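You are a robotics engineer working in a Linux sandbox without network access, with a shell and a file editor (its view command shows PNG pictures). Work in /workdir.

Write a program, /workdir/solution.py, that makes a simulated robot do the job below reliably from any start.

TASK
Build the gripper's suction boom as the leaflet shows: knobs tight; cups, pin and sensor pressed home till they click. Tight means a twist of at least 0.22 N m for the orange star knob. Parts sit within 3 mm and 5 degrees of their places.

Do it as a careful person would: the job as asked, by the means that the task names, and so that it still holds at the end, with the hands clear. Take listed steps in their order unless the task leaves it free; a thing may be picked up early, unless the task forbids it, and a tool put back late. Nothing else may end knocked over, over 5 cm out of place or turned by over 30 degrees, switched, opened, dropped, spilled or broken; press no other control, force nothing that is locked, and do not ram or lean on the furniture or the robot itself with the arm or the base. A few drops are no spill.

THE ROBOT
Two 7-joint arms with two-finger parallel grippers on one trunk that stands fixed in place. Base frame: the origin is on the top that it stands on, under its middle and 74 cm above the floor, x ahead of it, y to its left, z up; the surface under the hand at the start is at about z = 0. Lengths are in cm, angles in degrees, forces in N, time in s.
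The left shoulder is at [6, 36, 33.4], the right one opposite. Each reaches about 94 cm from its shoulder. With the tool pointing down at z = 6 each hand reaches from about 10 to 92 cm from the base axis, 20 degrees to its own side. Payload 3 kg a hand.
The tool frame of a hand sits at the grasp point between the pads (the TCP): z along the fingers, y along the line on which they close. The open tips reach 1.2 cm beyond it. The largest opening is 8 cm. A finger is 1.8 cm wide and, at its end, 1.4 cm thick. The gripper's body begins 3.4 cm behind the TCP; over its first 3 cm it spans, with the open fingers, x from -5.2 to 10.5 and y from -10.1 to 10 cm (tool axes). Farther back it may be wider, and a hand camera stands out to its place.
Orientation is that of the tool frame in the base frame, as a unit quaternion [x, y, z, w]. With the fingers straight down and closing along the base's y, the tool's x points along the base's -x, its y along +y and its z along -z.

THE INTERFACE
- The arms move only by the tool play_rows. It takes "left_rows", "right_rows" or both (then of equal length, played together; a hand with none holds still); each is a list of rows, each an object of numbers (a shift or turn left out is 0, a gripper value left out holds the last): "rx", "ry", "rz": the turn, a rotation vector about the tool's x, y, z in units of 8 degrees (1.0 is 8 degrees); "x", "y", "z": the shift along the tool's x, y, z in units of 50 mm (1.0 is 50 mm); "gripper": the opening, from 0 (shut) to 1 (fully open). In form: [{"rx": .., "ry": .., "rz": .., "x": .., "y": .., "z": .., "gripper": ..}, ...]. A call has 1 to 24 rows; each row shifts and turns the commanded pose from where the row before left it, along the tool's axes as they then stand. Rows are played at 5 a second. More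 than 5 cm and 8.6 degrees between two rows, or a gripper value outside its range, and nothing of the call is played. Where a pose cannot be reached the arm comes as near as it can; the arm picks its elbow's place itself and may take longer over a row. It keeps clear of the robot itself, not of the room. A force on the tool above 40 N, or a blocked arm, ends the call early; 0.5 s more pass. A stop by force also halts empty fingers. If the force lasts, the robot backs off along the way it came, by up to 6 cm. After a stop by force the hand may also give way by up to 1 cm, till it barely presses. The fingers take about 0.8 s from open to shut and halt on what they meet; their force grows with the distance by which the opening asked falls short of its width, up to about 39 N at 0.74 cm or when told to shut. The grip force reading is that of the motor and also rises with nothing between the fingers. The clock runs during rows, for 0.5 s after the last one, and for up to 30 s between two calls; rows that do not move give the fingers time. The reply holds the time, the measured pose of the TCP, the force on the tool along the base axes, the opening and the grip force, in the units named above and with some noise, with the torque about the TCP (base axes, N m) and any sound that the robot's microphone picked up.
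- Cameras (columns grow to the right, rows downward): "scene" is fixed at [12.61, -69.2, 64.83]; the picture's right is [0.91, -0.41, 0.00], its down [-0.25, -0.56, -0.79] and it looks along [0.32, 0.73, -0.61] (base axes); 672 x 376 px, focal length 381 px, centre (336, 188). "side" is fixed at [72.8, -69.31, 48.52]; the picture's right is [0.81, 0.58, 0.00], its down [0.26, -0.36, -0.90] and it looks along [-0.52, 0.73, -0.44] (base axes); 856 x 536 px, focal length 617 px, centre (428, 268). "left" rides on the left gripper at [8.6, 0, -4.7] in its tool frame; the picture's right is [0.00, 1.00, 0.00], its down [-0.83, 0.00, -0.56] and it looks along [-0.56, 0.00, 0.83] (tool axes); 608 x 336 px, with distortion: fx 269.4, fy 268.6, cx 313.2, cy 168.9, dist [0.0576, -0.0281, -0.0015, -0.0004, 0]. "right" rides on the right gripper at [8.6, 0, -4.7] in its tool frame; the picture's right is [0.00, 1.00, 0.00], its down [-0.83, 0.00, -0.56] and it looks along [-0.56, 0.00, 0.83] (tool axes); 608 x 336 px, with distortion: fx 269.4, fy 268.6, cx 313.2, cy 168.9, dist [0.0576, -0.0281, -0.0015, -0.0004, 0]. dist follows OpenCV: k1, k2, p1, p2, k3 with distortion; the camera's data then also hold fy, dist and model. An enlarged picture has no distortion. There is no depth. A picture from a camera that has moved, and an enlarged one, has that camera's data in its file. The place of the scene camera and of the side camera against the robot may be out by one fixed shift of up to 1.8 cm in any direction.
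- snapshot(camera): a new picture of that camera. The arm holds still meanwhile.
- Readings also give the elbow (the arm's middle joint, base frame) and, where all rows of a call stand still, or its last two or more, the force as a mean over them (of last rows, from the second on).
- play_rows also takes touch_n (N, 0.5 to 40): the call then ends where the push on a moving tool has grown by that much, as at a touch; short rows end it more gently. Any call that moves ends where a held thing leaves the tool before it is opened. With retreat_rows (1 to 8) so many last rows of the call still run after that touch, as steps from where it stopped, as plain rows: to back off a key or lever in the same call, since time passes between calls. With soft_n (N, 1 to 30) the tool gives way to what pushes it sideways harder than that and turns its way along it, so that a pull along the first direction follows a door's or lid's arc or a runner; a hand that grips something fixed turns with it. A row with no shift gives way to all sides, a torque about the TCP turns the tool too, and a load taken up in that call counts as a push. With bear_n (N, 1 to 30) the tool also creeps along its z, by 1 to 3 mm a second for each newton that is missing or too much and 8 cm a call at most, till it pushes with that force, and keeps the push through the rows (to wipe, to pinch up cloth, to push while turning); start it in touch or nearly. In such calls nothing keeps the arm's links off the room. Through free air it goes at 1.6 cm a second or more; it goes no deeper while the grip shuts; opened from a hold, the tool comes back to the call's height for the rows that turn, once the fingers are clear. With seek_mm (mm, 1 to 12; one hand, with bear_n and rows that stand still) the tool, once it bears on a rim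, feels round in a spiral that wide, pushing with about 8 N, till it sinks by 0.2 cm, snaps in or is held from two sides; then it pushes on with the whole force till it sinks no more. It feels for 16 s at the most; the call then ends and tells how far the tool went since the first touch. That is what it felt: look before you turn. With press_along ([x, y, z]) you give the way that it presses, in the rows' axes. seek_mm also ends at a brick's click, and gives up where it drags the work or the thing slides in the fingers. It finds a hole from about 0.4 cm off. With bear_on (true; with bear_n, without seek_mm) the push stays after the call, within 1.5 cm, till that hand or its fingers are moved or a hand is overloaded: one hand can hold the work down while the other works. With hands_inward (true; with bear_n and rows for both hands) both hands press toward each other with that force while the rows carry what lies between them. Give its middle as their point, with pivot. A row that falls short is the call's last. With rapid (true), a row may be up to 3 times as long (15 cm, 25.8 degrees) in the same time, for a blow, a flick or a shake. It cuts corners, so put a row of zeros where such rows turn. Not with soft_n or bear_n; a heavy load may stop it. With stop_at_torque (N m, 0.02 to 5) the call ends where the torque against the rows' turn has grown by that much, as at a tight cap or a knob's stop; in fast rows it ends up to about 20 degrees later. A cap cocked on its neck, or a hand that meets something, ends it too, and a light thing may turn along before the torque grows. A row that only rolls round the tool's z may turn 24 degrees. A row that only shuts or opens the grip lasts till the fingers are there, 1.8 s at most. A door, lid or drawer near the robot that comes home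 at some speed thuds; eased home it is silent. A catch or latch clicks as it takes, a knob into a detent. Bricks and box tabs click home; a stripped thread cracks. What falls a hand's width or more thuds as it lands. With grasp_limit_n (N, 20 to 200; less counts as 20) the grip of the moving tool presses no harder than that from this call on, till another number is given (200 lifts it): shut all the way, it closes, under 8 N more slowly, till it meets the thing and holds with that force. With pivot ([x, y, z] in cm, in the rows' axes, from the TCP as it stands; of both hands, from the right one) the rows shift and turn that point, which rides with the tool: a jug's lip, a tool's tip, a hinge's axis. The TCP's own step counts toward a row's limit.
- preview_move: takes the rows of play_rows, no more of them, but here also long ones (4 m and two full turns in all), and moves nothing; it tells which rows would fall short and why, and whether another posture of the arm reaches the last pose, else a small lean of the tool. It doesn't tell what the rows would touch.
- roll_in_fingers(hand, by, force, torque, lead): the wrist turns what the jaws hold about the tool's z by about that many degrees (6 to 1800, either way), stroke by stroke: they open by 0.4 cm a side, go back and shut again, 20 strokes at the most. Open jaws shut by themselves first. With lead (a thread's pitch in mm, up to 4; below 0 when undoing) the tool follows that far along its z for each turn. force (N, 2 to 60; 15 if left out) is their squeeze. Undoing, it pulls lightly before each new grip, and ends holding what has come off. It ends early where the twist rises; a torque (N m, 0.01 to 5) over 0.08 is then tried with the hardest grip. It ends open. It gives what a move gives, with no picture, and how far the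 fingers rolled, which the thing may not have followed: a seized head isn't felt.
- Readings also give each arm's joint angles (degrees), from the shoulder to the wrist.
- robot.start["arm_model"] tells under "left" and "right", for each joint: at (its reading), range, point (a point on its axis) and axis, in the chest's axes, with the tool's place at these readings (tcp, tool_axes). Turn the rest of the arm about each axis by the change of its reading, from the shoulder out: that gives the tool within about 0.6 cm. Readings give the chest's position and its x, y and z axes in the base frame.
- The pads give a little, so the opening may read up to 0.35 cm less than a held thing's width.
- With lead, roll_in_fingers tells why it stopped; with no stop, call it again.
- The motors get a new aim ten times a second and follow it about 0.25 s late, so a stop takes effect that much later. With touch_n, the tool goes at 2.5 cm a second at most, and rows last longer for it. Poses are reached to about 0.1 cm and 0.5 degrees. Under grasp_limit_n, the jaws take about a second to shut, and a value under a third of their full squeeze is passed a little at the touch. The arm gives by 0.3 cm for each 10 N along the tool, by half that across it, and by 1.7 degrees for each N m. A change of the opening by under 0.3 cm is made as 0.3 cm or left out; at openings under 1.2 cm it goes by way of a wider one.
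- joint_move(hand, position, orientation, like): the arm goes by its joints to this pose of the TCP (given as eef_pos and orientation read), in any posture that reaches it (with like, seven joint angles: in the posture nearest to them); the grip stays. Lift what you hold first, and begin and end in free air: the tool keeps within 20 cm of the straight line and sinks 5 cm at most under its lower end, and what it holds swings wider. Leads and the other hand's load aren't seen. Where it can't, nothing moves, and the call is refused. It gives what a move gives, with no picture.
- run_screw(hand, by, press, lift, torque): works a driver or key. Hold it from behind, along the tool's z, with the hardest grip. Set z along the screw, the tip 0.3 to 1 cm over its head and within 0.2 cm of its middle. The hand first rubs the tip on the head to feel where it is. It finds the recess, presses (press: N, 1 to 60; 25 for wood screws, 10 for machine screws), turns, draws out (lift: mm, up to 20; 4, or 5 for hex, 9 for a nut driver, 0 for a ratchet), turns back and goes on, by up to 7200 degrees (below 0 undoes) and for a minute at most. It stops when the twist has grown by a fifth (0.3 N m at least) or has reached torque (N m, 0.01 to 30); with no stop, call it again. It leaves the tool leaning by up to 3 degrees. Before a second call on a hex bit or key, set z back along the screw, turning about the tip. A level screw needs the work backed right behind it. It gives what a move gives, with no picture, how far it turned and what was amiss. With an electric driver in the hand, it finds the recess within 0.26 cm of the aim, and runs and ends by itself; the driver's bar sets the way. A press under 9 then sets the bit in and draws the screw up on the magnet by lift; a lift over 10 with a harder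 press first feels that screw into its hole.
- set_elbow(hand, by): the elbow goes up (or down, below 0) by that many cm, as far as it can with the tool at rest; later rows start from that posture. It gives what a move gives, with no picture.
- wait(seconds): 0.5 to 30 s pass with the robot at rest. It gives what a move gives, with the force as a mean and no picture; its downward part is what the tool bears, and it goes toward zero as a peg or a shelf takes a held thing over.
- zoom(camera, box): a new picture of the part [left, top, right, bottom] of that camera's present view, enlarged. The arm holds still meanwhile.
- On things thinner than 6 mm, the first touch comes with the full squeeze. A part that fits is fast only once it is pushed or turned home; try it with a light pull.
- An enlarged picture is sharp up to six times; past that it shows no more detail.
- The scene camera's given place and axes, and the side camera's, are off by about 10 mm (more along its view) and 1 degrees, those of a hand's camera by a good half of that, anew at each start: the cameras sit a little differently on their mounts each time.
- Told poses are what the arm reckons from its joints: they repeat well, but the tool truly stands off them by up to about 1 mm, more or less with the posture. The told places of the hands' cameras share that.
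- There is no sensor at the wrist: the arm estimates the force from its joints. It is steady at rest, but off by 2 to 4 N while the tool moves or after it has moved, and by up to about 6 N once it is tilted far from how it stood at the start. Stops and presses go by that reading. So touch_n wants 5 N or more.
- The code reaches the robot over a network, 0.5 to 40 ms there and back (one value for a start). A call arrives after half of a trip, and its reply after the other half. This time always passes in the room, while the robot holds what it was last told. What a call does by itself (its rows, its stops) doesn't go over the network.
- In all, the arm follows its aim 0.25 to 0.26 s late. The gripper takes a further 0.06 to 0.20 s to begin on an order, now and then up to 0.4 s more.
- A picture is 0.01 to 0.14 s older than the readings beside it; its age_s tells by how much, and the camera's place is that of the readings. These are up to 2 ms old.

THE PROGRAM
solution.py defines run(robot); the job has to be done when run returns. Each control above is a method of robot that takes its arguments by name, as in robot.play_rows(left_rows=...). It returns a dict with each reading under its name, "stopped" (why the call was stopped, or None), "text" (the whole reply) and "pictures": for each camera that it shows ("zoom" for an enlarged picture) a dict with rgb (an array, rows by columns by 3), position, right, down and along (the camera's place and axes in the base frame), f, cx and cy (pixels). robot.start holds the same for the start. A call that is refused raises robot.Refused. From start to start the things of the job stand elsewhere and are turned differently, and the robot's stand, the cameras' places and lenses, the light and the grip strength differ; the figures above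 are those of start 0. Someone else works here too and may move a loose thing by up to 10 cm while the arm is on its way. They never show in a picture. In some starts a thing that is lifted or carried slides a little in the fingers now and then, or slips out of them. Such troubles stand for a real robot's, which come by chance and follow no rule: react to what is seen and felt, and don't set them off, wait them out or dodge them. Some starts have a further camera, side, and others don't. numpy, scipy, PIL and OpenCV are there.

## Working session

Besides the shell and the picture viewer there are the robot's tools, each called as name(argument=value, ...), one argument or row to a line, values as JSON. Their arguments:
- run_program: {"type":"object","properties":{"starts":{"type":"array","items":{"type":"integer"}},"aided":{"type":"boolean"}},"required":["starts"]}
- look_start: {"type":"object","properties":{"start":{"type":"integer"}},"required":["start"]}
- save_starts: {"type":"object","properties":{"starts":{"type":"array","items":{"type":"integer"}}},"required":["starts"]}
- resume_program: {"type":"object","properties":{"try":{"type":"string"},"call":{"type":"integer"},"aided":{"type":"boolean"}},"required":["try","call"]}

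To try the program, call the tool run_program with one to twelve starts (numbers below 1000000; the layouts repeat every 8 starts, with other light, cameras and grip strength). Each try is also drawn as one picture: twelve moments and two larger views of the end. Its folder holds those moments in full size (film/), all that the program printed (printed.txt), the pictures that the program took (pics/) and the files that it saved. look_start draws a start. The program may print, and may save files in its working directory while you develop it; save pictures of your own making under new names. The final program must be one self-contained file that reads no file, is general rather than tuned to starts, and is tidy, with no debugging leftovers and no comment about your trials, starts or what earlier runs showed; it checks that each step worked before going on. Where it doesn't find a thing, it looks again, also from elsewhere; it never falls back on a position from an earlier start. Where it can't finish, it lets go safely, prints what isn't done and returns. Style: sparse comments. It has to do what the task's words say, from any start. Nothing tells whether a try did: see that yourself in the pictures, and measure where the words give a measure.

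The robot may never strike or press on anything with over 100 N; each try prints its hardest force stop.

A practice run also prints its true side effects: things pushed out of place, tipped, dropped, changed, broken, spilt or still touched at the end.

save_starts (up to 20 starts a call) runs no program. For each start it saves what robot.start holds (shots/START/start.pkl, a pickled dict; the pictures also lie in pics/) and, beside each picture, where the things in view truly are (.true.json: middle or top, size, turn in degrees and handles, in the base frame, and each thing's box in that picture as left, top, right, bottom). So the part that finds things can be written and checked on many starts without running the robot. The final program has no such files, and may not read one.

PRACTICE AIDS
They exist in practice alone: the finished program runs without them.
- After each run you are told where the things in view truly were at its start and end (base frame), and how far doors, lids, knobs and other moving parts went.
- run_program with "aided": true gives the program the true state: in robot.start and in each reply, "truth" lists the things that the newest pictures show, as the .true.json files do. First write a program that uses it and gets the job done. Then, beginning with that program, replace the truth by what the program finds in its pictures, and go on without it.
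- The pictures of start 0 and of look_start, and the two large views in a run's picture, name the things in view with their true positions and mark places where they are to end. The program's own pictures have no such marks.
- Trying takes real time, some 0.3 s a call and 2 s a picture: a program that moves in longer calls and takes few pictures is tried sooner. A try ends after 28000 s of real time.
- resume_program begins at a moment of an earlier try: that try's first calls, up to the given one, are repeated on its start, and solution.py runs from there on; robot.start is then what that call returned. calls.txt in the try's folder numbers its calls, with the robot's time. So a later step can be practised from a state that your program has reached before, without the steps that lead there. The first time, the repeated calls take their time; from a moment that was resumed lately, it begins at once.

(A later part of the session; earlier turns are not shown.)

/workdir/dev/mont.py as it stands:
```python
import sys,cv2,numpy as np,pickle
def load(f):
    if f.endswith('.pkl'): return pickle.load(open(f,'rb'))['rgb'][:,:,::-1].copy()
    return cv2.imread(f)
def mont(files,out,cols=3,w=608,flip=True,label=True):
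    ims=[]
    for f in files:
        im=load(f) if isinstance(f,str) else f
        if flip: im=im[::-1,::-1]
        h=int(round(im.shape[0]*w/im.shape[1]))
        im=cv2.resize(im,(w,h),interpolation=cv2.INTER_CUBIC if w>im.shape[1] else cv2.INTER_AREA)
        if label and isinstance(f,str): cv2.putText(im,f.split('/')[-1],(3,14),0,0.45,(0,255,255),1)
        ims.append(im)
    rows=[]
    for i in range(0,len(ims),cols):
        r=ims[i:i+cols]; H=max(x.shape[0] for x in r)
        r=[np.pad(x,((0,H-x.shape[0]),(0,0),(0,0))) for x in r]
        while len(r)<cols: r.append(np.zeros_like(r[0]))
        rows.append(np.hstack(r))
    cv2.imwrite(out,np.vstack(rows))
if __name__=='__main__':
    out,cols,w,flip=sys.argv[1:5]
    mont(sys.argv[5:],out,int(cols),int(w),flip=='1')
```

```bash
cd /workdir; cat dev/p6_job.py dev/dbg.py dev/sim.py
```

```text
# ---------------------------------------------------------------- the job

# Height above its seat at which a part is clear of what takes it, and at which it is due to stop.
ENTRY = {'arm': (2.0, 0.0), 'block': (2.0, 0.0), 'knob': (0.8, 0.65), 'spring': (4.3, 0.0), 'cup': (0.9, 0.1),
         'sensor': (1.1, 0.1), 'pin': (1.1, 0.1)}
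SURVEY = ((28, 42, -34), (42, 42, -25), (44, 8, -20), (28, 8, -34))
# Views of the boom for the calibration: distance, turn of the hand against its heading, and its tilt.
SIGHTS = ((30, 0, -34), (18, 0, -34), (22, 0, -5), (20, -60, -20), (26, -110, -34), (18, -150, -15), (20, 70, -25))
Seat = namedtuple('Seat', 'kind host offset name')


class Job:
    def __init__(self, robot):
        self.hands = [Hand(robot, 'left'), Hand(robot, 'right')]
        self.world = World(self.hands)
        self.busy = list(self.hands)
        self.measured = {}

    # moving about

    def travel(self, hand, goal, opening=None):
        self.clear_for(hand)
        poses = route(hand, goal, self.world.around(), max(opening or 0, hand.opening))
        if poses is None:
            raise Trouble(f'no free way for the {hand.side} hand')
        self.drive(hand, poses, step=3.0 if hand.load else 4.0, opening=opening, rest=2)

    def drive(self, hand, poses, **options):
        start = hand.aim
        try:
            hand.go(poses, **options)
        finally:
            if hand.load:
                hand.load.pose = hand.aim @ inverse(start) @ hand.load.pose

    def clear_for(self, hand):
        for other in self.busy:
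            if other is not hand:
                self.park(other)
        self.busy = [hand]

    def park(self, hand):
        goal = hand.from_polar(38, 40 * hand.outward, 36)
        poses = route(hand, goal, self.world.around(), hand.opening)
        self.drive(hand, poses or [shifted(hand.aim, z=max(0, 32 - hand.aim[2, 3])), goal], step=4.0)

    def look_down(self, hand, point, near=None):
        """Brings the camera over the point."""
        self.clear_for(hand)
        near = hand.aim if near is None else near
        options = []
        for span in (21, 27, 34):
            for tilt in (-34, -20, -5):
                for yaw in range(0, 360, 15):
                    pose = hand.viewing(point, span, yaw, tilt)
                    turn = abs(hand.polar(pose)[3] - hand.polar(near)[3])
                    options.append((hand.strain(pose) + (span - 21) / 6 + (tilt + 34) / 10 + turn / 100, pose))
        tries, around = 0, self.world.around()
        for cost, pose in sorted(options, key=lambda option: option[0]):
            if cost < math.inf and tries < 8 and around.room([pose], hand.opening) > 1.9:
                tries += 1
                try:
                    return self.travel(hand, pose)
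                except Trouble:
                    continue
        raise Trouble(f'the {hand.side} hand finds no place to look from')

    # finding things

    def overview(self, shift=0.0):
        pictures = []
        for hand in self.hands:
            for x, y, tilt in SURVEY:
                self.travel(hand, hand.viewing((x + shift, (y + 2 * shift) * hand.outward, 0), 44, 5 * shift, tilt), FULL_OPENING)
                pictures.append(hand.picture())
        return pictures

    def calibrate(self, hand, pictures):
        boom = self.world.boom
        pictures = [picture for picture in pictures if picture.hand is hand]
        calibrate(hand, pictures, boom)
        middle = carried(boom.pose, (0, 0, 7))
        heading = hand.polar(frame(*middle) @ DOWN)[1]
        for span, turn, tilt in SIGHTS:
            try:
                self.travel(hand, hand.viewing(middle, span, heading + turn * hand.outward, tilt))
            except Trouble:
                continue
            pictures.append(hand.picture([Thing('boom', boom.pose, (box(-2, 2, -9, 9, 7, 7),))]))
        count, error = calibrate(hand, pictures, boom)
        log('CAL', hand.side, count, error, (inverse(hand.told_mount) @ hand.mount)[:3, 3], turn_between(hand.told_mount, hand.mount), xyy(boom.pose))
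        if count < 25 or error > 0.08:
            raise Trouble(f'the {hand.side} camera could not be calibrated')

    def survey(self):
        world, pictures = self.world, []
        for shift in (0, -4, 4):
            pictures += self.overview(shift)
            if not world.boom:
                world.find_boom(pictures)
            if world.boom and not world.leaflet:
                world.find_leaflet(pictures)
            if world.leaflet:
                break
        else:
            raise Trouble('the boom or the leaflet was not found')
        for hand in reversed(self.hands):
            self.calibrate(hand, pictures)
        world.find_rack(pictures)
        world.find_loose(pictures)
        world.fixed += [Thing('strip', shifted(cup.pose, z=-0.8)) for cup in world.loose if cup.kind == 'cup']
        self.search()

    def missing(self):
        return [kind for kind, count in COUNTS.items() if self.world.count(kind) < count]

    def search(self):
        """Looks over the table until every part is accounted for."""
        for shift in (0, -4, 4):
            if not self.missing():
                return
            pictures = self.overview(shift)
            if not self.world.rack:
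                self.world.find_rack(pictures)
            for picture in pictures:
                self.world.forget_gone(picture)
            self.world.find_loose(pictures)

    def examine(self, hand, thing, near=None):
        """Measures the thing's pose from above."""
        world = self.world
        self.look_down(hand, carried(thing.pose, (thing.pieces[0].u, 0, thing.pieces[0].z1)), near)
        if thing in world.loose:
            known = len(world.loose)
            picture = hand.picture()
            world.forget_gone(picture)
            if len(world.loose) < known:
                world.find_loose([picture], [kind for kind in self.missing() if kind in COLOURS])
                if thing not in world.loose or self.missing():
                    raise Trouble('something has been moved')
        picture = hand.picture([thing])
        guesses = variants(thing) if thing in world.loose else [[thing.at(thing.pose)]]
        (found,), result = best_fit(guesses, [picture], world.things(thing), on_table(0.4, 6 * (thing.kind in SYMMETRY)))
        log('EXAMINE', thing.kind, xyy(thing.pose), '->', xyy(found.pose), np.round(result[1:], 2))
        check_truth(found, picture)
        if result.edge < 0.15 or result.colour < 0.45:
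            (world.loose if thing in world.loose else world.fitted).remove(thing)
            raise Trouble(f'the {thing.kind} is not where it was')
        thing.pose = found.pose
        return picture

    def measure(self, hand, seat):
        """Measures the seat with the hand that is to work there."""
        if self.measured.get(seat.host) == (hand, seat.name):
            return
        if seat.host is self.world.boom:
            boom = seat.host
            stud = carried(boom.pose @ seat.offset, (0, 0, 1.8))
            self.look_down(hand, stud)
            v = seat.offset[1, 3]
            picture = hand.picture([Thing('boom', boom.pose, (box(-2, 2, v - 6, v + 6, 7, 7),))])
            result = fit([boom], [picture], self.world.things(boom), on_table(0.1, 0))
            log('BOOM', xyy(boom.pose), result.motion[:3, 3], np.round(result[1:], 2))
            if result.edge > 0.2:
                move([boom], result.motion)
        else:
            self.examine(hand, seat.host)
        self.measured[seat.host] = (hand, seat.name)

    # choosing what to do

    def first_reachable(self, offers):
        for plan in islice(offers, 25):
            hand = plan.hand
            self.clear_for(hand)
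            pose = pick_pose(plan.part.pose, plan.grasp)
            above = shifted(pose, *plan.way * APPROACH)
            down = place_poses(plan.part.kind, plan.grasp, plan.seat, plan.seat[2, 3] > 1)
            if hand.reaches([*hand.arc(hand.aim, above)[::-2][::-1], pose, above, *hand.arc(above, down[0])[::-2][::-1], *down[2:]]):
                return plan
        return None

    def offers(self, parts, seat, hands, patient):
        """Plans for any of the parts, the cheapest first; detours come last unless patient."""
        planners = [Planner(self.hands, self.world, part, seat) for part in parts]

        def merged(method):
            return heapq.merge(*(islice(method(planner, hands), 15) for planner in planners), key=lambda plan: plan.cost)

        direct = list(merged(Planner.direct))
        easy = [plan for plan in direct if plan.cost < 4.5 or not patient]
        yield from easy[:12]
        yield from heapq.merge(direct[len(easy):], merged(Planner.indirect), key=lambda plan: plan.cost)

    # handling parts

    def take(self, plan, replan):
        hand, part, world = plan.hand, plan.part, self.world
        above = self.examine(hand, part, pick_pose(part.pose, plan.grasp))
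        plan = self.first_reachable(replan())
        if plan is None:
            raise Trouble(f'no way to take the {part.kind}')
        log('PLAN', part.kind, hand.side, 'mount' if plan.seat[2, 3] > 1 else 'stage', round(plan.cost, 2), plan.grasp, plan.way, xyy(plan.seat))
        self.travel(hand, shifted(pick_pose(part.pose, plan.grasp), *plan.way * APPROACH), wide(part.kind, plan.grasp, True))
        close = hand.picture([part])
        last = fit([part], [close], world.things(part), on_table(0.15, 2 * (part.kind in SYMMETRY)))
        log('LAST', last.motion[:2, 3] + (last.motion[:2, :2] - np.eye(2)) @ part.pose[:2, 3], np.round(last[1:], 2))
        check_truth(part.at(last.motion @ part.pose), close)
        if last.length > 3 and (last.edge < 0.13 or last.colour < 0.45):
            raise Trouble(f'the {part.kind} has been moved')
        move([part], fit([part], [above, close], world.things(part), on_table(0.1, 1 * (part.kind in SYMMETRY))).motion)
        start, pose = hand.aim, pick_pose(part.pose, plan.grasp)
        hand.go([shifted(pose, *plan.way * APPROACH)], rest=0)
        blocked = hand.feel(pose, 0.5, 8)
        if not blocked:
            hand.play([hand.aim], rest=1)
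            hand.grip(0, grasp_limit_n=200)
        if blocked or abs(hand.opening - plan.grasp.width) > 0.4:
            hand.grip(wide(part.kind, plan.grasp, True))
            hand.go([start], step=1.0)
            raise Trouble(f'the {part.kind} was not gripped')
        world.loose.remove(part)
        hand.load = part
        part.pose = hand.aim @ inverse(hand.pose) @ swung(part.pose, plan.grasp)
        self.drive(hand, [shifted(hand.aim, *plan.way * 1.5)], step=0.4, rest=0)
        self.drive(hand, [shifted(hand.aim, *plan.way * (APPROACH - 1.5))], step=1.5)
        return plan

    def check_hold(self, plan):
        """Measures how the part sits in the fingers now."""
        hand, part, grasp = plan.hand, plan.part, plan.grasp
        if hand.opening < grasp.width - 0.5:
            raise Trouble(f'the {part.kind} has slipped out of the fingers')
        seen = part.at(hand.pose @ inverse(hand.aim) @ part.pose)
        picture = hand.picture([seen], 1.5)
        seen = part.at(picture.tool @ inverse(hand.aim) @ part.pose)
        pivot = picture.tool @ DOWN @ frame(pitch=grasp.tilt)
        spin = 2 if part.kind == 'arm' else 0.3 * (part.kind in SYMMETRY)
        result = fit([seen], [picture], self.world.things(), (0, 0.04, 0, 0, 0, spin), pivot)
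        slid = fit([seen], [picture], self.world.things(), (0.2, 0.04, 0.25, 0.5, 3, spin), pivot, 14, 350)
        check_truth(seen, picture)
        for r in (result, slid):
            change = inverse(pivot) @ r.motion @ pivot
            log('HOLD', part.kind, change[:3, 3], turn_between(np.eye(4), change), np.round(r[1:], 2))
            check_truth(seen.at(r.motion @ seen.pose), picture)
        if slid.edge > 1.25 * result.edge + 0.02:
            result = slid
        if result.edge > 0.15:
            part.pose = hand.aim @ inverse(picture.tool) @ result.motion @ seen.pose

    def tool_for(self, hand, seat, height):
        """The tool pose that puts the load that high over the seat."""
        return shifted(seat, z=height) @ inverse(hand.load.pose) @ hand.aim

    def lower(self, hand, seat, height, force=6.0, step=0.12):
        """Lowers the load until it meets something, and gives its height over the seat."""
        hold = inverse(hand.aim) @ hand.load.pose
        hand.feel(self.tool_for(hand, seat, height), step, force)
        hand.load.pose = hand.aim @ hold
        return (hand.pose @ hold)[2, 3] - seat[2, 3]

    def let_go(self, plan, where, rise):
        hand, part = plan.hand, plan.part
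        hand.grip(wide(part.kind, plan.grasp))
        hand.load = None
        where.append(part)
        hand.go([shifted(hand.aim, z=rise)], step=1.2)

    def set_down(self, plan):
        hand = plan.hand
        self.travel(hand, self.tool_for(hand, plan.seat, 3.0))
        self.check_hold(plan)
        self.drive(hand, [self.tool_for(hand, plan.seat, 1.0)], step=1.0)
        self.lower(hand, plan.seat, -0.6)
        plan.part.pose = plan.seat
        self.let_go(plan, self.world.loose, 5.0)

    def insert(self, plan):
        """Brings the part down to where it stops on its seat."""
        hand, kind, seat = plan.hand, plan.part.kind, plan.seat
        clear, stop = ENTRY[kind]
        self.travel(hand, self.tool_for(hand, seat, HOVER[kind]))
        for attempt in range(9):
            if attempt % 3 == 0:
                self.drive(hand, [self.tool_for(hand, seat, HOVER[kind])], step=1.0, rest=2)
                self.check_hold(plan)
            angle = 2.4 * attempt
            aim = shifted(seat, *np.array([math.cos(angle), math.sin(angle)]) * 0.09 * math.sqrt(attempt))
            self.drive(hand, [self.tool_for(hand, aim, clear + 0.6)], step=0.8)
            height = self.lower(hand, aim, stop - 0.7)
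            log('HEIGHT', kind, attempt, round(height, 2))
            if height < stop + 0.4:
                return height
            self.drive(hand, [shifted(hand.aim, z=clear + 0.6 - height)], step=0.5, rest=0)
        raise Trouble(f'the {kind} does not go onto its seat')

    def press_home(self, plan):
        hand = plan.hand
        start = hand.aim
        for depth in np.arange(0.3, 2.8, 0.3):
            hand.play(between(hand.aim, shifted(start, z=-depth), 0.1), rest=0)
            if 'heard' in hand.reply or hand.reply['stopped']:
                break
        clicked = 'heard' in hand.reply
        hand.play(between(hand.aim, start, 0.4), rest=1)
        if not clicked:
            raise Trouble(f'the {plan.part.kind} did not click')

    def screw_down(self, plan):
        hand, grasp = plan.hand, plan.grasp
        top = hand.aim
        feed = 0.125 / 360
        turned = 0
        for _ in range(2700 // grasp.stroke):
            start = shifted(top, z=-feed * turned)
            if turned:
                hand.grip(wide('knob', grasp))
                hand.play([start @ frame(yaw=yaw) for yaw in np.linspace(grasp.stroke, 0, grasp.stroke // 20 + 1)[1:]])
            hand.grip(0, grasp_limit_n=24)
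            snug = hand.opening
            for first in range(0, grasp.stroke, 30):
                hand.play([shifted(start, z=-feed * yaw) @ frame(yaw=yaw) for yaw in (first + 15, first + 30)], rest=0)
                turned += 30
                if hand.opening > snug + 0.08 and turned > 720:
                    log('TIGHT', turned, hand.opening - snug)
                    return
        raise Trouble('the knob did not come tight')

    def mount(self, plan):
        kind = plan.part.kind
        self.insert(plan)
        if kind == 'knob':
            self.screw_down(plan)
        elif kind in ('cup', 'sensor', 'pin'):
            self.press_home(plan)
        plan.part.pose = plan.seat
        self.let_go(plan, self.world.fitted, 5.0)

    def install(self, seat):
        for attempt in range(8):
            try:
                self.search()
                parts = [thing for thing in self.world.loose if thing.kind == seat.kind]
                plan = self.first_reachable(self.offers(parts, seat.host.pose @ seat.offset, self.hands, attempt < 3))
                if plan is None:
                    raise Trouble(f'no way to take a {seat.kind}')
                hand, part = plan.hand, plan.part
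                if plan.seat[2, 3] > 1:
                    self.measure(hand, seat)
                    self.mount(self.take(plan, lambda: Planner(self.hands, self.world, part, seat.host.pose @ seat.offset).direct([hand])))
                    return part
                self.set_down(self.take(plan, lambda: Planner(self.hands, self.world, part, seat.host.pose @ seat.offset).indirect([hand])))
            except Trouble as trouble:
                log('TROUBLE', trouble)
                if any(hand.load for hand in self.hands):
                    raise
        raise Trouble(f'{seat.name} could not be mounted')

    def make_room(self, saddles):
        """Moves those knobs and springs aside that the arms and the block would shut in."""
        world = self.world
        coming = [Thing(seat.kind, seat.host.pose @ seat.offset) for seat in saddles]
        coming += [Thing('knob', shifted(host.pose, z=3)) for host in coming]
        for part in 2 * [thing for thing in world.loose if thing.kind in ('knob', 'spring')]:
            def planner():
                later = [thing for thing in world.things(part) if thing.kind not in ('arm', 'block')] + coming
                return Planner(self.hands, world, part, shifted(coming[2].pose, z=6), Obstacles(later))

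            if part in world.loose and next(planner().direct(self.hands), NO_PLAN).cost > 4:
                plan = self.first_reachable(planner().indirect(self.hands))
                try:
                    if plan:
                        self.set_down(self.take(plan, lambda: planner().indirect([plan.hand])))
                except Trouble as trouble:
                    log('TROUBLE', trouble)

    def build(self):
        self.survey()
        boom = self.world.boom
        saddles = [Seat(kind, boom, frame(0, v, 5.2, yaw), f'the {kind} on stud {number}')
                   for number, v, kind, yaw in zip((1, 2, 3, 4), STUDS, ('arm', 'block', 'arm', 'arm'), (0, 0, 180, 0))]
        self.make_room(saddles)
        arms = [self.install(saddles[k]) for k in (0, 2, 3)]
        block = self.install(saddles[1])
        for number, host in enumerate((arms[0], block, *arms[1:]), 1):
            self.install(Seat('knob', host, frame(0, 0, 3), f'the knob on stud {number}'))
        for number, arm in enumerate(arms, 1):
            self.install(Seat('spring', arm, frame(5, 0, 3), f'the spring on stem {number}'))
        for number, arm in enumerate(arms, 1):
            self.install(Seat('cup', arm, frame(5, 0, 6.4), f'the cup on stem {number}'))
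        self.install(Seat('sensor', block, frame(5, 0, 1.9), 'the sensor'))
        self.install(Seat('pin', block, frame(-5, 0, 1.9), 'the pin'))
        for hand in self.hands:
            self.park(hand)


# ---- dev only
import pickle, time, traceback
np.set_printoptions(precision=2, suppress=True, linewidth=200)
LOG = open('log.txt', 'w')
class Spy:
    def __init__(s, robot):
        s.r = robot; s.start = robot.start; s.Refused = robot.Refused; s.n = 0; s.clock = 0; s.truth = None
    def __getattr__(s, name):
        def f(**k):
            try:
                r = getattr(s.r, name)(**k)
            except s.r.Refused as e:
                s.n += 1
                log('REFUSED', name, e); raise
            s.n += 1
            s.clock = r.get('clock', s.clock)
            if 'truth' in r and name in ('zoom', 'snapshot'):
                T = r['truth']; s.truth = T['things'] if isinstance(T, dict) else T
            if name == 'preview_move':
                if 'fall short' in r['text']: log('  preview', ' '.join(r['text'].split())[:170])
            elif 'left_eef_pos' in r:
                h = 'left' if 'left_rows' in k or k.get('hand') == 'left' else 'right'
                extra = {a: v for a, v in r.items() if not a.startswith(('left_', 'right_', 'chest', 'left joints', 'right joints', 'stopped', 'stops so')) and a not in ('text', 'truth', 'pictures', 'clock')}
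                R = Rotation.from_quat(r[h + '_orientation']).as_matrix()
                log('  ', h[0], len(k.get(h + '_rows', [])), {a: v for a, v in k.items() if 'rows' not in a} or '', r[h + '_eef_pos'], 'yaw %.0f lean %.0f' % (np.degrees(np.arctan2(-R[0, 1], R[1, 1])), np.degrees(np.arccos(min(1, -R[2, 2])))), 'F', r[h + '_wrist_force'], 'Tz', r[h + '_torque'][2], 'op', r[h + '_opening'], r[h + '_grip_force'],
                    (r['stopped'] or '').replace('the force on the tool changed by as much as was asked', 'TOUCH').split('; the comm')[0][:200], extra or '')
            return r
        return f
SPY = []
def log(*a):
    print('%d %.0f' % (SPY[0].n, SPY[0].clock) if SPY else '', *a, file=LOG, flush=True)
def xyy(T):
    return np.r_[T[:3, 3], np.degrees(np.arctan2(T[1, 0], T[0, 0])), np.degrees(np.arccos(np.clip(T[2, 2], -1, 1)))]
_picture = Hand.picture
def picture(self, *a, **k):
    p = _picture(self, *a, **k)
    ok, png = cv2.imencode('.png', p.rgb[:, :, ::-1])
    p.name = 'p%04d' % SPY[0].n
    p.truth = SPY[0].truth
    pickle.dump(dict(png=png, f=p.f, cx=p.centre[0], cy=p.centre[1], side=self.side, tool=p.tool, opening=self.opening, mount=self.mount, told=self.told_mount, truth=SPY[0].truth, load=None if self.load is None else (self.load.kind, self.load.pose)), open(p.name + '.pkl', 'wb'))
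    log('PIC', p.name, self.side, 'f %.0f' % p.f)
    return p
Hand.picture = picture
KN = {'black cup arm': 'arm', 'yellow stem spring': 'spring', 'red locator block': 'block', 'blue bellows cup': 'cup', 'tall locating pin': 'pin', 'orange-tipped sensor': 'sensor', 'orange star knob': 'knob'}
MID = {'arm': (2.3, 0, 3.65), 'block': (0, 0, 1.5), 'knob': (0, 0, 1.2), 'spring': (0, 0, 1.65), 'cup': (0, 0, 2.05), 'pin': (0, 0, 5.05), 'sensor': (0, 0, 4.05)}
def check_truth(thing, picture):
    T = [t for t in getattr(picture, 'truth', None) or [] if KN.get(t['name']) == thing.kind]
    if T:
        m = carried(thing.pose, MID[thing.kind])
        t = min(T, key=lambda t: np.linalg.norm(m - t['centre']))
        sy = SYMMETRY.get(thing.kind)
        log('    truth err', m - t['centre'], 'yaw %.1f' % ((xyy(thing.pose)[3] - t['yaw'] - 90 - 30 * (sy == 60) + sy / 2) % sy - sy / 2) if sy else '', 'tilt', t['tilt'], 'vs %.1f' % xyy(thing.pose)[4])
def run(robot):
    robot = Spy(robot); SPY.append(robot)
    t0 = time.process_time()
    job = Job(robot)
    try:
        job.build()
        log('DONE', time.process_time() - t0); print('done')
    except Exception as e:
        log(traceback.format_exc()); print('failed:', repr(e))
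import sys,pickle,json,time
for f in ('p1_geom','p2_vision','p3_motion','p4_world','p5_plan','p6_job'): exec(open(f'dev/{f}.py').read())
np.set_printoptions(precision=1,suppress=True,linewidth=170)
def log(*a): pass
def xyy(T): return np.r_[T[:2,3],np.degrees(np.arctan2(T[1,0],T[0,0]))]
KN={'black cup arm':'arm','yellow stem spring':'spring','red locator block':'block','blue bellows cup':'cup','tall locating pin':'pin','orange-tipped sensor':'sensor','orange star knob':'knob'}
LEAF={0:(53.7,-1,0.3),1:(45.6,21,3),7:(55,14.6,-2.5)}
class R:
    class Refused(Exception): pass
    def __init__(s,n): s.start=pickle.load(open(f'shots/{n}/start.pkl','rb'))
def truth(n):
    T={}
    import glob
    for m in (n,n+8):
        for f in glob.glob(f'shots/{m}/pics/*.true.json'):
            d=json.load(open(f)); d=d['things'] if isinstance(d,dict) else d
            for t in d:
                k=KN.get(t['name']); x,y,_=t['centre']
                if k and all(q!=k or abs(a-x)+abs(b-y)>1 for q,a,b in T): T[k,x,y]=Thing(k,frame(x,y,t['foot_top_z'][0],t['yaw']+90+30*(k=='knob'))@frame(-2.3*(k=='arm')))
    return list(T.values())
Hand.reaches=lambda s,p:max(map(s.strain,p))<math.inf
def teleport(s,poses,**k): s.aim=poses[-1]
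Hand.go=teleport
class Sim(Job):
    def survey(s):
        W=s.world; W.loose=s.parts; pin=[t for t in W.loose if t.kind=='pin'][0].pose[:2,3]
        W.boom=Thing('boom',frame(pin[0]+4,pin[1]+40)); W.rack=Thing('rack',frame(pin[0]+3,pin[1])); x,y,a=s.leaf
        W.fixed+=[W.boom,W.rack,Thing('leaflet',frame(x,y,.3,a,30))]+[Thing('strip', shifted(c.pose, z=-0.8)) for c in W.loose if c.kind == 'cup']
    def search(s): pass
    def measure(s,*a): pass
    def take(s,plan,replan):
        mounting=plan.seat[2,3]>1
        g=plan.grasp; t=time.process_time()
        print('  %s %s %s c%.1f u%g sp%d ti%d sk%d st%d ro%d'%(plan.part.kind,plan.hand.side[0],'M' if mounting else 'STAGE' if g.width else 'DRAG',plan.cost,g.u,g.spin,g.tilt,g.skew,g.stroke,g.roll),xyy(plan.part.pose),'' if mounting else xyy(plan.seat),'%.0fs'%(t-s.t)) if (plan.cost>3.5 or plan.part.kind=='block' or not mounting or s.v) else 0; s.t=t
        s.world.loose.remove(plan.part); return plan
    def mount(s,plan): plan.part.pose=plan.seat; s.world.fitted.append(plan.part)
    def set_down(s,plan): plan.part.pose=plan.seat; s.world.loose.append(plan.part)
    def park(s,h): pass
def random_layout(n):
    rng=np.random.default_rng(n); U=rng.uniform
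    dx,dy=rng.choice([0,0,0,-5,5]),rng.choice([-10,-5,0,0,5,10,15]); O=frame(dx,dy)
    P=[Thing('pin',O@frame(26,-37,.5)),Thing('sensor',O@frame(32,-37,.5))]+[Thing('cup',O@frame(43,y,.8)) for y in(-19,-27,-35)]
    leaf=(U(50.5,55.5)+dx,U(-5,15)+dy,U(-4,12))
    F=[Thing('boom',O@frame(30,3)),Thing('rack',O@frame(29,-37)),Thing('leaflet',frame(*leaf[:2],.3,leaf[2],30)),Thing('base',frame(6,36)),Thing('base',frame(6,-36))]
    for k,c,xs,ys,a in(('block',1,(16,33),(-29,-23),25),('arm',3,(14,39),(28,50),35),('spring',3,(34,51),(24,46),0),('knob',4,(33.5,47),(-8,24),30)):
        while sum(t.kind==k for t in P)<c:
            t=Thing(k,O@frame(U(*xs),U(*ys),0,U(-a,a))); q=t.points(); 
            if min(distance(P+F,q*(1,1,0)+(0,0,z)).min() for z in (0.3,2,4))>(0.1 if k=='block' else .4) and distance(P[5:],q,9.).min()>1.8: P.append(t)
    return P,leaf
if __name__=='__main__':
  for n in map(int,sys.argv[2:]):
    j=Sim(R(0)); j.v=int(sys.argv[1]); j.parts,j.leaf=(truth(n),json.load(open('tmp/leaf.json'))[n]) if n<8 else random_layout(n); j.t=t0=time.process_time(); print('L',n,[xyy(t.pose)[:2]-(26,-37) for t in j.parts if t.kind=='pin'][0],[xyy(t.pose) for t in j.parts if t.kind=='block'][0])
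    try: j.build()
    except Trouble as e: print('  FAILED',e)
    print('  total %.0fs'%(time.process_time()-t0))
```

View /workdir/start0/pics/000_scene.png

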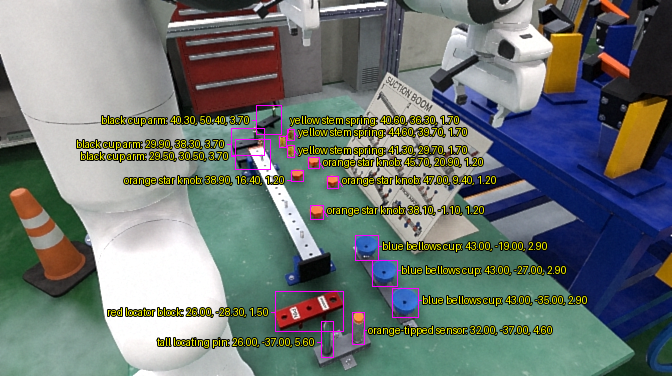

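View /workdir/start0/pics/000_side.png

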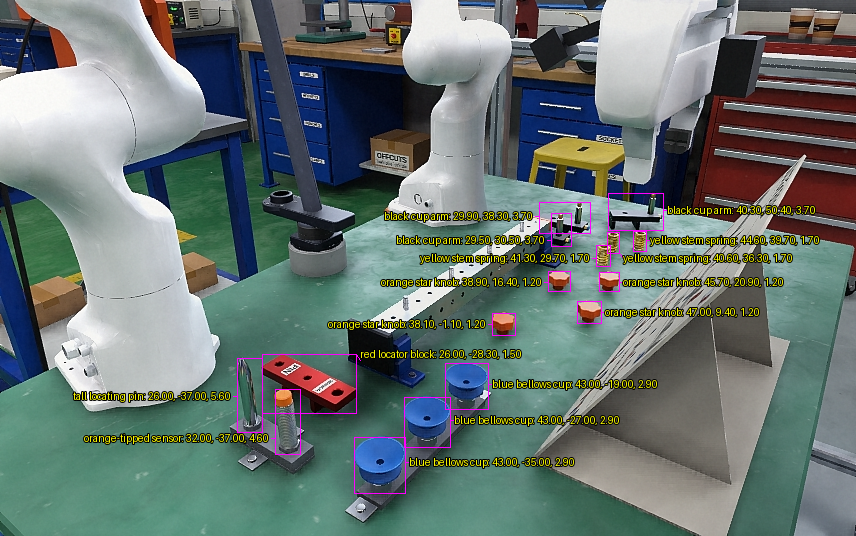

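```bash
cd /workdir; cat dev/x3.py; cat dev/lg.sh; ls runs; tail -40 runs/019_start3/log.txt | cut -c1-260
```

```text
def run(robot):
    import re
    robot = Spy(robot); SPY.append(robot)
    job = Job(robot); L, R = job.hands
    def to(h, P, **k): h.go(h.arc(h.aim, P), **k)
    def probe(z, roll, sx=0, sy=0):
        poses = [R.from_polar(r, -25, z, roll, sx, sy) for r in range(34, 10, -1)]
        t = robot.r.preview_move(right_rows=R.rows(poses))['text']
        m = re.search(r'row (\d+)', t)
        print('z', z, 'roll', roll, 'lean', sx, sy, 'last good r', 35 - int(m.group(1)) + 1 if 'fall short' in t else 'all', ' '.join(t[t.find('(row'):].split())[:150] if 'fall short' in t else '')
    for roll in (-90, 0, 90):
        to(R, R.from_polar(36, -25, 14, roll))
        for z in (4.3, 10, 20):
            probe(z, roll)
        probe(4.3, roll, 12, 0); probe(4.3, roll, -12, 0); probe(4.3, roll, 0, 12); probe(4.3, roll, 0, 24); probe(7.7, roll, 0, 35)
    for r in (26, 23, 21, 19, 17):
        ok = R.play(R.arc(R.aim, R.from_polar(r, -25, 6, 90)), rest=2)
        print(r, ok, R.polar(R.pose), R.reading('joint angles'), R.reading('elbow'))
    to(R, R.from_polar(36, -25, 14, 90))
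    rep = robot.set_elbow(hand='right', by=-10); R.reply = rep; print(rep['right_elbow'], rep['right_joint angles'])
    probe(4.3, 90); probe(10, 90); probe(20, 90)
    for r in (26, 23, 21, 19, 17):
        ok = R.play(R.arc(R.aim, R.from_polar(r, -25, 6, 90)), rest=2)
        print(r, ok, R.polar(R.pose), R.reading('joint angles'), R.reading('elbow'))
    print(robot.start['arm_model']['right']['range'])
# usage: lg.sh RUN  -> log without motion lines
grep -v '^[0-9]* [0-9]*    [lr] [0-9]' /workdir/runs/$1/log.txt | grep -v ' PIC ' | cut -c1-220
002_start0
003_start0
004_start0
004_start1
004_start2
004_start3
004_start4
004_start5
004_start6
004_start7
005_start0
006_start0
007_start0
008_start0
009_start0
010_start0
011_start0
012_start0
013_start1
013_start2
013_start3
013_start4
013_start5
013_start6
013_start7
013_start8
014_start0
015_start0
016_start3
017_start3
018_start3
019_start3
1 5    r 24  [42.05, -49.1, 15.39] yaw -106 lean 0 F [1.0, 2.5, 1.0] Tz -0.26 op 7.99 0.0  
2 6    r 3  [38.56, -51.17, 14.03] yaw -115 lean 0 F [1.0, 2.2, 0.6] Tz -0.06 op 7.99 0.0  
3 10    r 15  [38.52, -51.18, 14.02] yaw -25 lean 0 F [0.3, 0.1, -0.2] Tz -0.01 op 7.99 0.2  
4 14    r 15  [38.53, -51.21, 14.05] yaw 65 lean 0 F [0.9, 1.8, -2.4] Tz -0.02 op 7.99 0.1  
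5 19    r 5  [29.55, -46.98, 5.97] yaw 65 lean 0 F [1.2, 1.3, 2.0] Tz 0.01 op 7.99 0.1  
6 20    r 3  [27.51, -45.97, 5.9] yaw 65 lean 0 F [-2.2, 1.7, 0.6] Tz -0.06 op 7.99 0.1  {'right hand out of reach, approached as far as the arm can': 'row 1 (row 1: joint 4 at its end (1 is at the shoulder); short by 0.7 cm and 0.0 degrees)'}
7 20    r 3  [27.48, -46.01, 5.9] yaw 65 lean 0 F [-0.2, 1.3, 1.1] Tz -0.05 op 7.99 0.1  {'right hand out of reach, approached as far as the arm can': 'row 1 (row 1: joint 4 at its end (1 is at the shoulder); short by 2.7 cm and 0.0 degrees)'}
8 21    r 3  [27.41, -45.93, 5.79] yaw 65 lean 0 F [-0.6, -0.1, 0.4] Tz -0.1 op 7.99 0.0  {'right hand out of reach, approached as far as the arm can': 'row 1 (row 1: joint 4 at its end (1 is at the shoulder); short by 4.6 cm and 0.0 degrees)'}
9 22    r 4  [27.33, -46.0, 5.79] yaw 65 lean 0 F [0.0, 1.7, 1.4] Tz -0.11 op 7.99 0.0  {'right hand out of reach, approached as far as the arm can': 'row 1 (row 1: joint 4 at its end (1 is at the shoulder); short by 3.2 cm and 0.0 degrees)'}
10 24    r 7  [38.58, -51.16, 13.97] yaw 65 lean 0 F [-1.2, 1.4, -0.2] Tz -0.16 op 7.99 0.1  
11 25    r 0 {'hand': 'right', 'by': -10} [38.59, -51.13, 13.95] yaw 65 lean 0 F [0.2, 1.1, -0.7] Tz -0.1 op 7.99 0.0  
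12 26    r 5  [29.49, -46.98, 5.99] yaw 65 lean 0 F [1.5, 0.6, -0.9] Tz -0.13 op 7.99 0.1  
13 27    r 3  [27.6, -46.08, 6.01] yaw 65 lean 0 F [1.2, 1.4, -0.7] Tz -0.06 op 7.99 0.2  {'right hand out of reach, approached as far as the arm can': 'row 1 (row 1: joint 4 at its end (1 is at the shoulder); short by 0.9 cm and 0.0 degrees)'}
14 28    r 3  [27.48, -45.95, 5.89] yaw 65 lean 0 F [-0.4, 1.5, 0.0] Tz -0.14 op 7.99 0.0  {'right hand out of reach, approached as far as the arm can': 'row 1 (row 1: joint 4 at its end (1 is at the shoulder); short by 2.7 cm and 0.0 degrees)'}
15 29    r 3  [27.44, -45.98, 5.88] yaw 65 lean 0 F [0.0, 0.6, -0.7] Tz -0.13 op 7.99 0.2  {'right hand out of reach, approached as far as the arm can': 'row 1 (row 1: joint 4 at its end (1 is at the shoulder); short by 4.6 cm and 0.0 degrees)'}
16 30    r 4  [27.33, -45.94, 5.77] yaw 65 lean 0 F [0.2, 0.7, 1.8] Tz -0.14 op 7.99 0.1  {'right hand out of reach, approached as far as the arm can': 'row 1 (row 1: joint 4 at its end (1 is at the shoulder); short by 3.3 cm and 0.0 degrees)'}
```

```bash
cd /workdir; cat dev/x2.py; cut -c1-230 runs/018_start3/log.txt | tail -40; cat tmp/leaf.json; cat dev/t_common.py
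```

```text
def run(robot):
    robot = Spy(robot); SPY.append(robot)
    job = Job(robot); L, R = job.hands
    def tr(hand=L):
        p = hand.picture()
        t = [t for t in p.truth if KN.get(t['name']) == 'block']
        if t: log('TRUTH', t[0]['centre'], t[0]['yaw'] + 90, t[0]['tilt']); return frame(*t[0]['centre'][:2], 0, t[0]['yaw'] + 90)
    def to(h, P, **k): h.go(h.arc(h.aim, P), **k)
    to(R, R.from_polar(38, -40, 36))
    B = frame(15.3, -15.1, 0, -15)
    to(L, shifted(B @ frame(5.7, 0, 2.6, 180) @ DOWN, z=12)); B = tr()
    # carry it to free ground, held at its very end
    G = frame(5.7, 0, 2.6, 180) @ DOWN
    to(L, shifted(B @ G, z=6), opening=5.0); L.go([B @ G], step=0.6); L.grip(0); L.go([shifted(B @ G, z=10)], step=1.5); tr()
    B = frame(16, 2, 0, -45); to(L, shifted(B @ G, z=10)); tr(); L.go([shifted(B @ G, z=0.6)]); L.feel(shifted(B @ G, z=-0.3), 0.12); L.grip(5); L.go([shifted(B @ G, z=12)]); B = tr()
    for force, op, d in ((5, 0, (3, 0, 0)), (10, 2.5, (-3, 0, 25)), (4, 2.5, (0, 2, -25))):
        G = frame(0, 0, 4.2, 90) @ DOWN
        log('DRAG', force, xyy(B @ frame(d[0], d[1], 0, d[2])))
        to(L, shifted(B @ G, z=3), opening=op); L.go([shifted(B @ G, z=0.1)], step=0.5)
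        L.play([L.aim] * 8, rest=0, bear_n=force, bear_on=True); L.aim = L.pose
        z = L.aim[2, 3] - 4.2
        L.play(between(L.aim, shifted(B @ frame(d[0], d[1], 0, d[2]) @ G, z=z), 0.3), bear_n=force); L.aim = L.pose
        L.go([shifted(L.aim, z=12)]); B = tr()
    for u, v, du, dv in ((5.5, -3.4, 0, 4), (5.5, 3.4, 0, -4), (8.6, 0, -4, 0), (0, 3.4, 0, -3)):
        G = frame(u, v, 2.6, 90) @ DOWN
        log('PUSH', u, v, du, dv)
        to(L, shifted(B @ G, z=5), opening=0); L.go([B @ G], step=1)
        L.feel(B @ frame(du, dv) @ G, 0.3, 8); L.go([shifted(L.aim, z=12)]); B2 = tr(); log('  rel', xyy(inverse(B) @ B2)); B = B2
1 6    r 24  [47.84, -52.1, 34.61] yaw -30 lean 0 F [0.8, 2.3, 0.6] Tz -0.34 op 7.99 0.0  
2 8    r 8  [35.04, -60.35, 36.01] yaw -40 lean 0 F [1.1, 1.5, 0.8] Tz 0.1 op 7.99 0.0  
3 13    l 24  [35.35, -6.94, 18.68] yaw -156 lean 0 F [0.6, -0.7, 0.2] Tz -0.03 op 7.99 0.0  
4 15    l 9  [20.79, -16.6, 14.58] yaw 165 lean 0 F [1.3, -1.5, -1.0] Tz -0.08 op 7.99 0.0  
5 15 PIC p0005 left f 270
5 15 TRUTH [15.3, -15.1, 1.5] -15.0 0
6 16    l 3  [20.71, -16.55, 8.53] yaw 165 lean 0 F [-1.0, -1.8, 1.1] Tz 0.07 op 5.0 0.0  
7 19    l 11  [20.75, -16.59, 2.54] yaw 165 lean 0 F [1.2, -1.4, 2.5] Tz 0.03 op 5.0 0.1  
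8 21    l 3  [20.75, -16.58, 2.53] yaw 165 lean 0 F [1.2, -1.7, 2.4] Tz 0.05 op 3.6 34.1  
9 23    l 8  [20.78, -16.55, 12.55] yaw 165 lean 0 F [0.0, -3.4, -2.1] Tz -0.09 op 3.6 34.0  
10 23 PIC p0010 left f 270
10 23 TRUTH [15.4, -15.0, 11.5] -15.0 0
11 25    l 7  [19.99, -2.0, 12.59] yaw 135 lean 0 F [1.6, -3.3, -2.5] Tz -0.02 op 3.6 33.8  
12 25 PIC p0012 left f 270
12 25 TRUTH [16.0, 2.0, 11.6] -45.0 1
13 26    l 5  [20.0, -2.09, 3.17] yaw 135 lean 0 F [1.8, -4.0, -2.7] Tz 0.01 op 3.6 33.7  
14 28    l 8 {'touch_n': 6.0} [19.98, -2.09, 2.74] yaw 135 lean 0 F [0.2, -0.5, -1.8] Tz -0.01 op 3.6 34.2 stopped in row 7 (left hand): the force on the tool passed its limit at 40 N (the readings are from after the stop) 
15 29    l 3  [20.0, -2.05, 2.73] yaw 135 lean 0 F [0.4, -0.5, -0.4] Tz -0.05 op 5.0 0.0  
16 31    l 5  [20.03, -1.95, 14.55] yaw 135 lean 0 F [0.5, -2.6, -1.6] Tz -0.18 op 5.0 0.1  
17 31 PIC p0017 left f 270
17 31 TRUTH [16.1, 2.0, 1.5] -48.0 0
17 31 DRAG 5 [ 18.11  -0.23   0.   -48.     0.  ]
18 36    l 24  [17.5, 0.5, 10.01] yaw -56 lean 0 F [0.6, -1.3, 2.1] Tz 0.09 op 0.0 25.9  
19 40    l 15  [16.17, 1.97, 7.33] yaw 42 lean 0 F [-0.1, -1.4, -0.3] Tz -0.08 op 0.0 27.0  
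20 42    l 7  [16.09, 2.03, 4.37] yaw 42 lean 0 F [2.3, -1.1, 3.4] Tz 0.09 op 0.0 26.3  
21 44    l 8 {'bear_n': 5, 'bear_on': True} [16.1, 2.0, 4.23] yaw 42 lean 0 F [2.1, -0.5, 5.0] Tz -0.02 op 0.0 26.2  
22 46    l 11 {'bear_n': 5} [18.11, -0.21, 4.23] yaw 42 lean 0 F [-1.4, -0.5, 5.7] Tz -0.05 op 0.0 26.6  
23 48    l 5  [18.06, -0.24, 16.13] yaw 42 lean 0 F [0.6, -1.8, -1.1] Tz -0.03 op 0.0 26.1  
24 48 PIC p0024 left f 270
24 48 TRUTH [18.0, -0.1, 1.5] -48.0 0
24 48 DRAG 10 [ 15.99   2.13   0.   -23.     0.  ]
25 50    l 5  [17.98, -0.14, 7.15] yaw 42 lean 0 F [1.3, 0.6, -0.3] Tz 0.09 op 2.48 0.0  
26 52    l 7  [17.97, -0.16, 4.26] yaw 42 lean 0 F [2.2, 1.0, 0.2] Tz 0.07 op 2.48 0.0  
27 54    l 8 {'bear_n': 10, 'bear_on': True} [18.0, -0.2, 4.24] yaw 42 lean 0 F [2.7, 1.6, 10.1] Tz 0.07 op 2.48 0.0  
28 57    l 12 {'bear_n': 10} [16.04, 2.1, 4.24] yaw 67 lean 0 F [2.4, -5.6, 8.3] Tz -0.15 op 2.52 0.4  
29 58    l 5  [16.03, 2.17, 9.43] yaw 67 lean 0 F [-0.3, -3.4, 1.4] Tz -0.1 op 2.48 0.0  {'left hand out of reach, approached as far as the arm can': 'row 2 (row 2: joint 1, 7 at its end (1 is at the shoulder); short by 0.5 cm and
[[53.7,-1,0.3],[45.6,21,3.2],[50.7,-2.9,8.6],[51.7,15.3,0.9],[50.9,11.3,11.7],[52.3,0.1,-1.5],[51.5,-5.9,0],[55.1,14.6,-2.5]]
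import sys,pickle,glob,json,time
exec(open('dev/p1_geom.py').read()); exec(open('dev/p2_vision.py').read())
sys.path.insert(0,'dev')
from mont import mont
np.set_printoptions(precision=3,suppress=True,linewidth=170)
CAM_AX = np.array([[0, 1., 0], [-0.8266, 0, -0.5627], [-0.5627, 0, 0.8266]]).T
U,_,V=np.linalg.svd(CAM_AX); MOUNT=pose_of([8.58,0,-4.72],U@V)
class H:
    def __init__(s,m): s.mount=m
X=np.load('tmp/D0.npy'); H0={'left':H(MOUNT@twist(X[:6])),'right':H(MOUNT@twist(X[6:12]))}
def old(f,hand=None):
    p=pickle.load(open(f,'rb')); h=p['hand']
    C=np.c_[p['right'],p['down'],p['along']]; U,_,V=np.linalg.svd(C); C=U@V
    return Picture(p,hand or H0[h],pose_of(p['last'][h+'_eef_pos'],C@MOUNT[:3,:3].T),p['last'][h+'_opening'])
def draw(pic,things,others=(),z=2,col=(255,0,255),im=None):
    if im is None: im=cv2.resize((255*(pic.rgb[:,:,::-1]/255.)**.75).astype(np.uint8),None,fx=z,fy=z,interpolation=cv2.INTER_CUBIC)
    for th in things:
        t=Template(pic,[th],[o for o in [*things,*others] if o is not th])
        for u in pic.project(t.edges): cv2.circle(im,tuple(int(x) for x in ((u+.5)*z-.5)*16),20,col,-1,cv2.LINE_AA,4)
    return im
def xyy(T): return np.r_[T[:3,3],np.degrees(np.arctan2(T[1,0],T[0,0]))]
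def load(f,hand=None):
    d=pickle.load(open(f,'rb')); d['rgb']=cv2.imdecode(d['png'],1)[:,:,::-1].copy()
    p=Picture(d,hand or H(d['mount']),d['tool'],d['opening']); p.d=d; p.name=f; p.truth=d['truth']; return p
def bgr(p): return p.rgb[:,:,::-1].copy()
exec(open('dev/p3_motion.py').read()); exec(open('dev/p4_world.py').read())
VERB=[1]
def log(*a):
    if VERB[0]: print(*a)
KN={'black cup arm':'arm','yellow stem spring':'spring','red locator block':'block','blue bellows cup':'cup','tall locating pin':'pin','orange-tipped sensor':'sensor','orange star knob':'knob'}
def true_things(pics):
    T={}
    for p in pics:
        for t in p.truth:
            k=KN.get(t['name'])
            if not k: continue
            x,y,_=t['centre']; yaw=t['yaw']+90
            P=frame(x,y,t['foot_top_z'][0],yaw+(30 if k=='knob' else 0))@frame(-2.3 if k=='arm' else 0)
            T[(k,round(x),round(y))]=Thing(k,P)
    return list(T.values())
```

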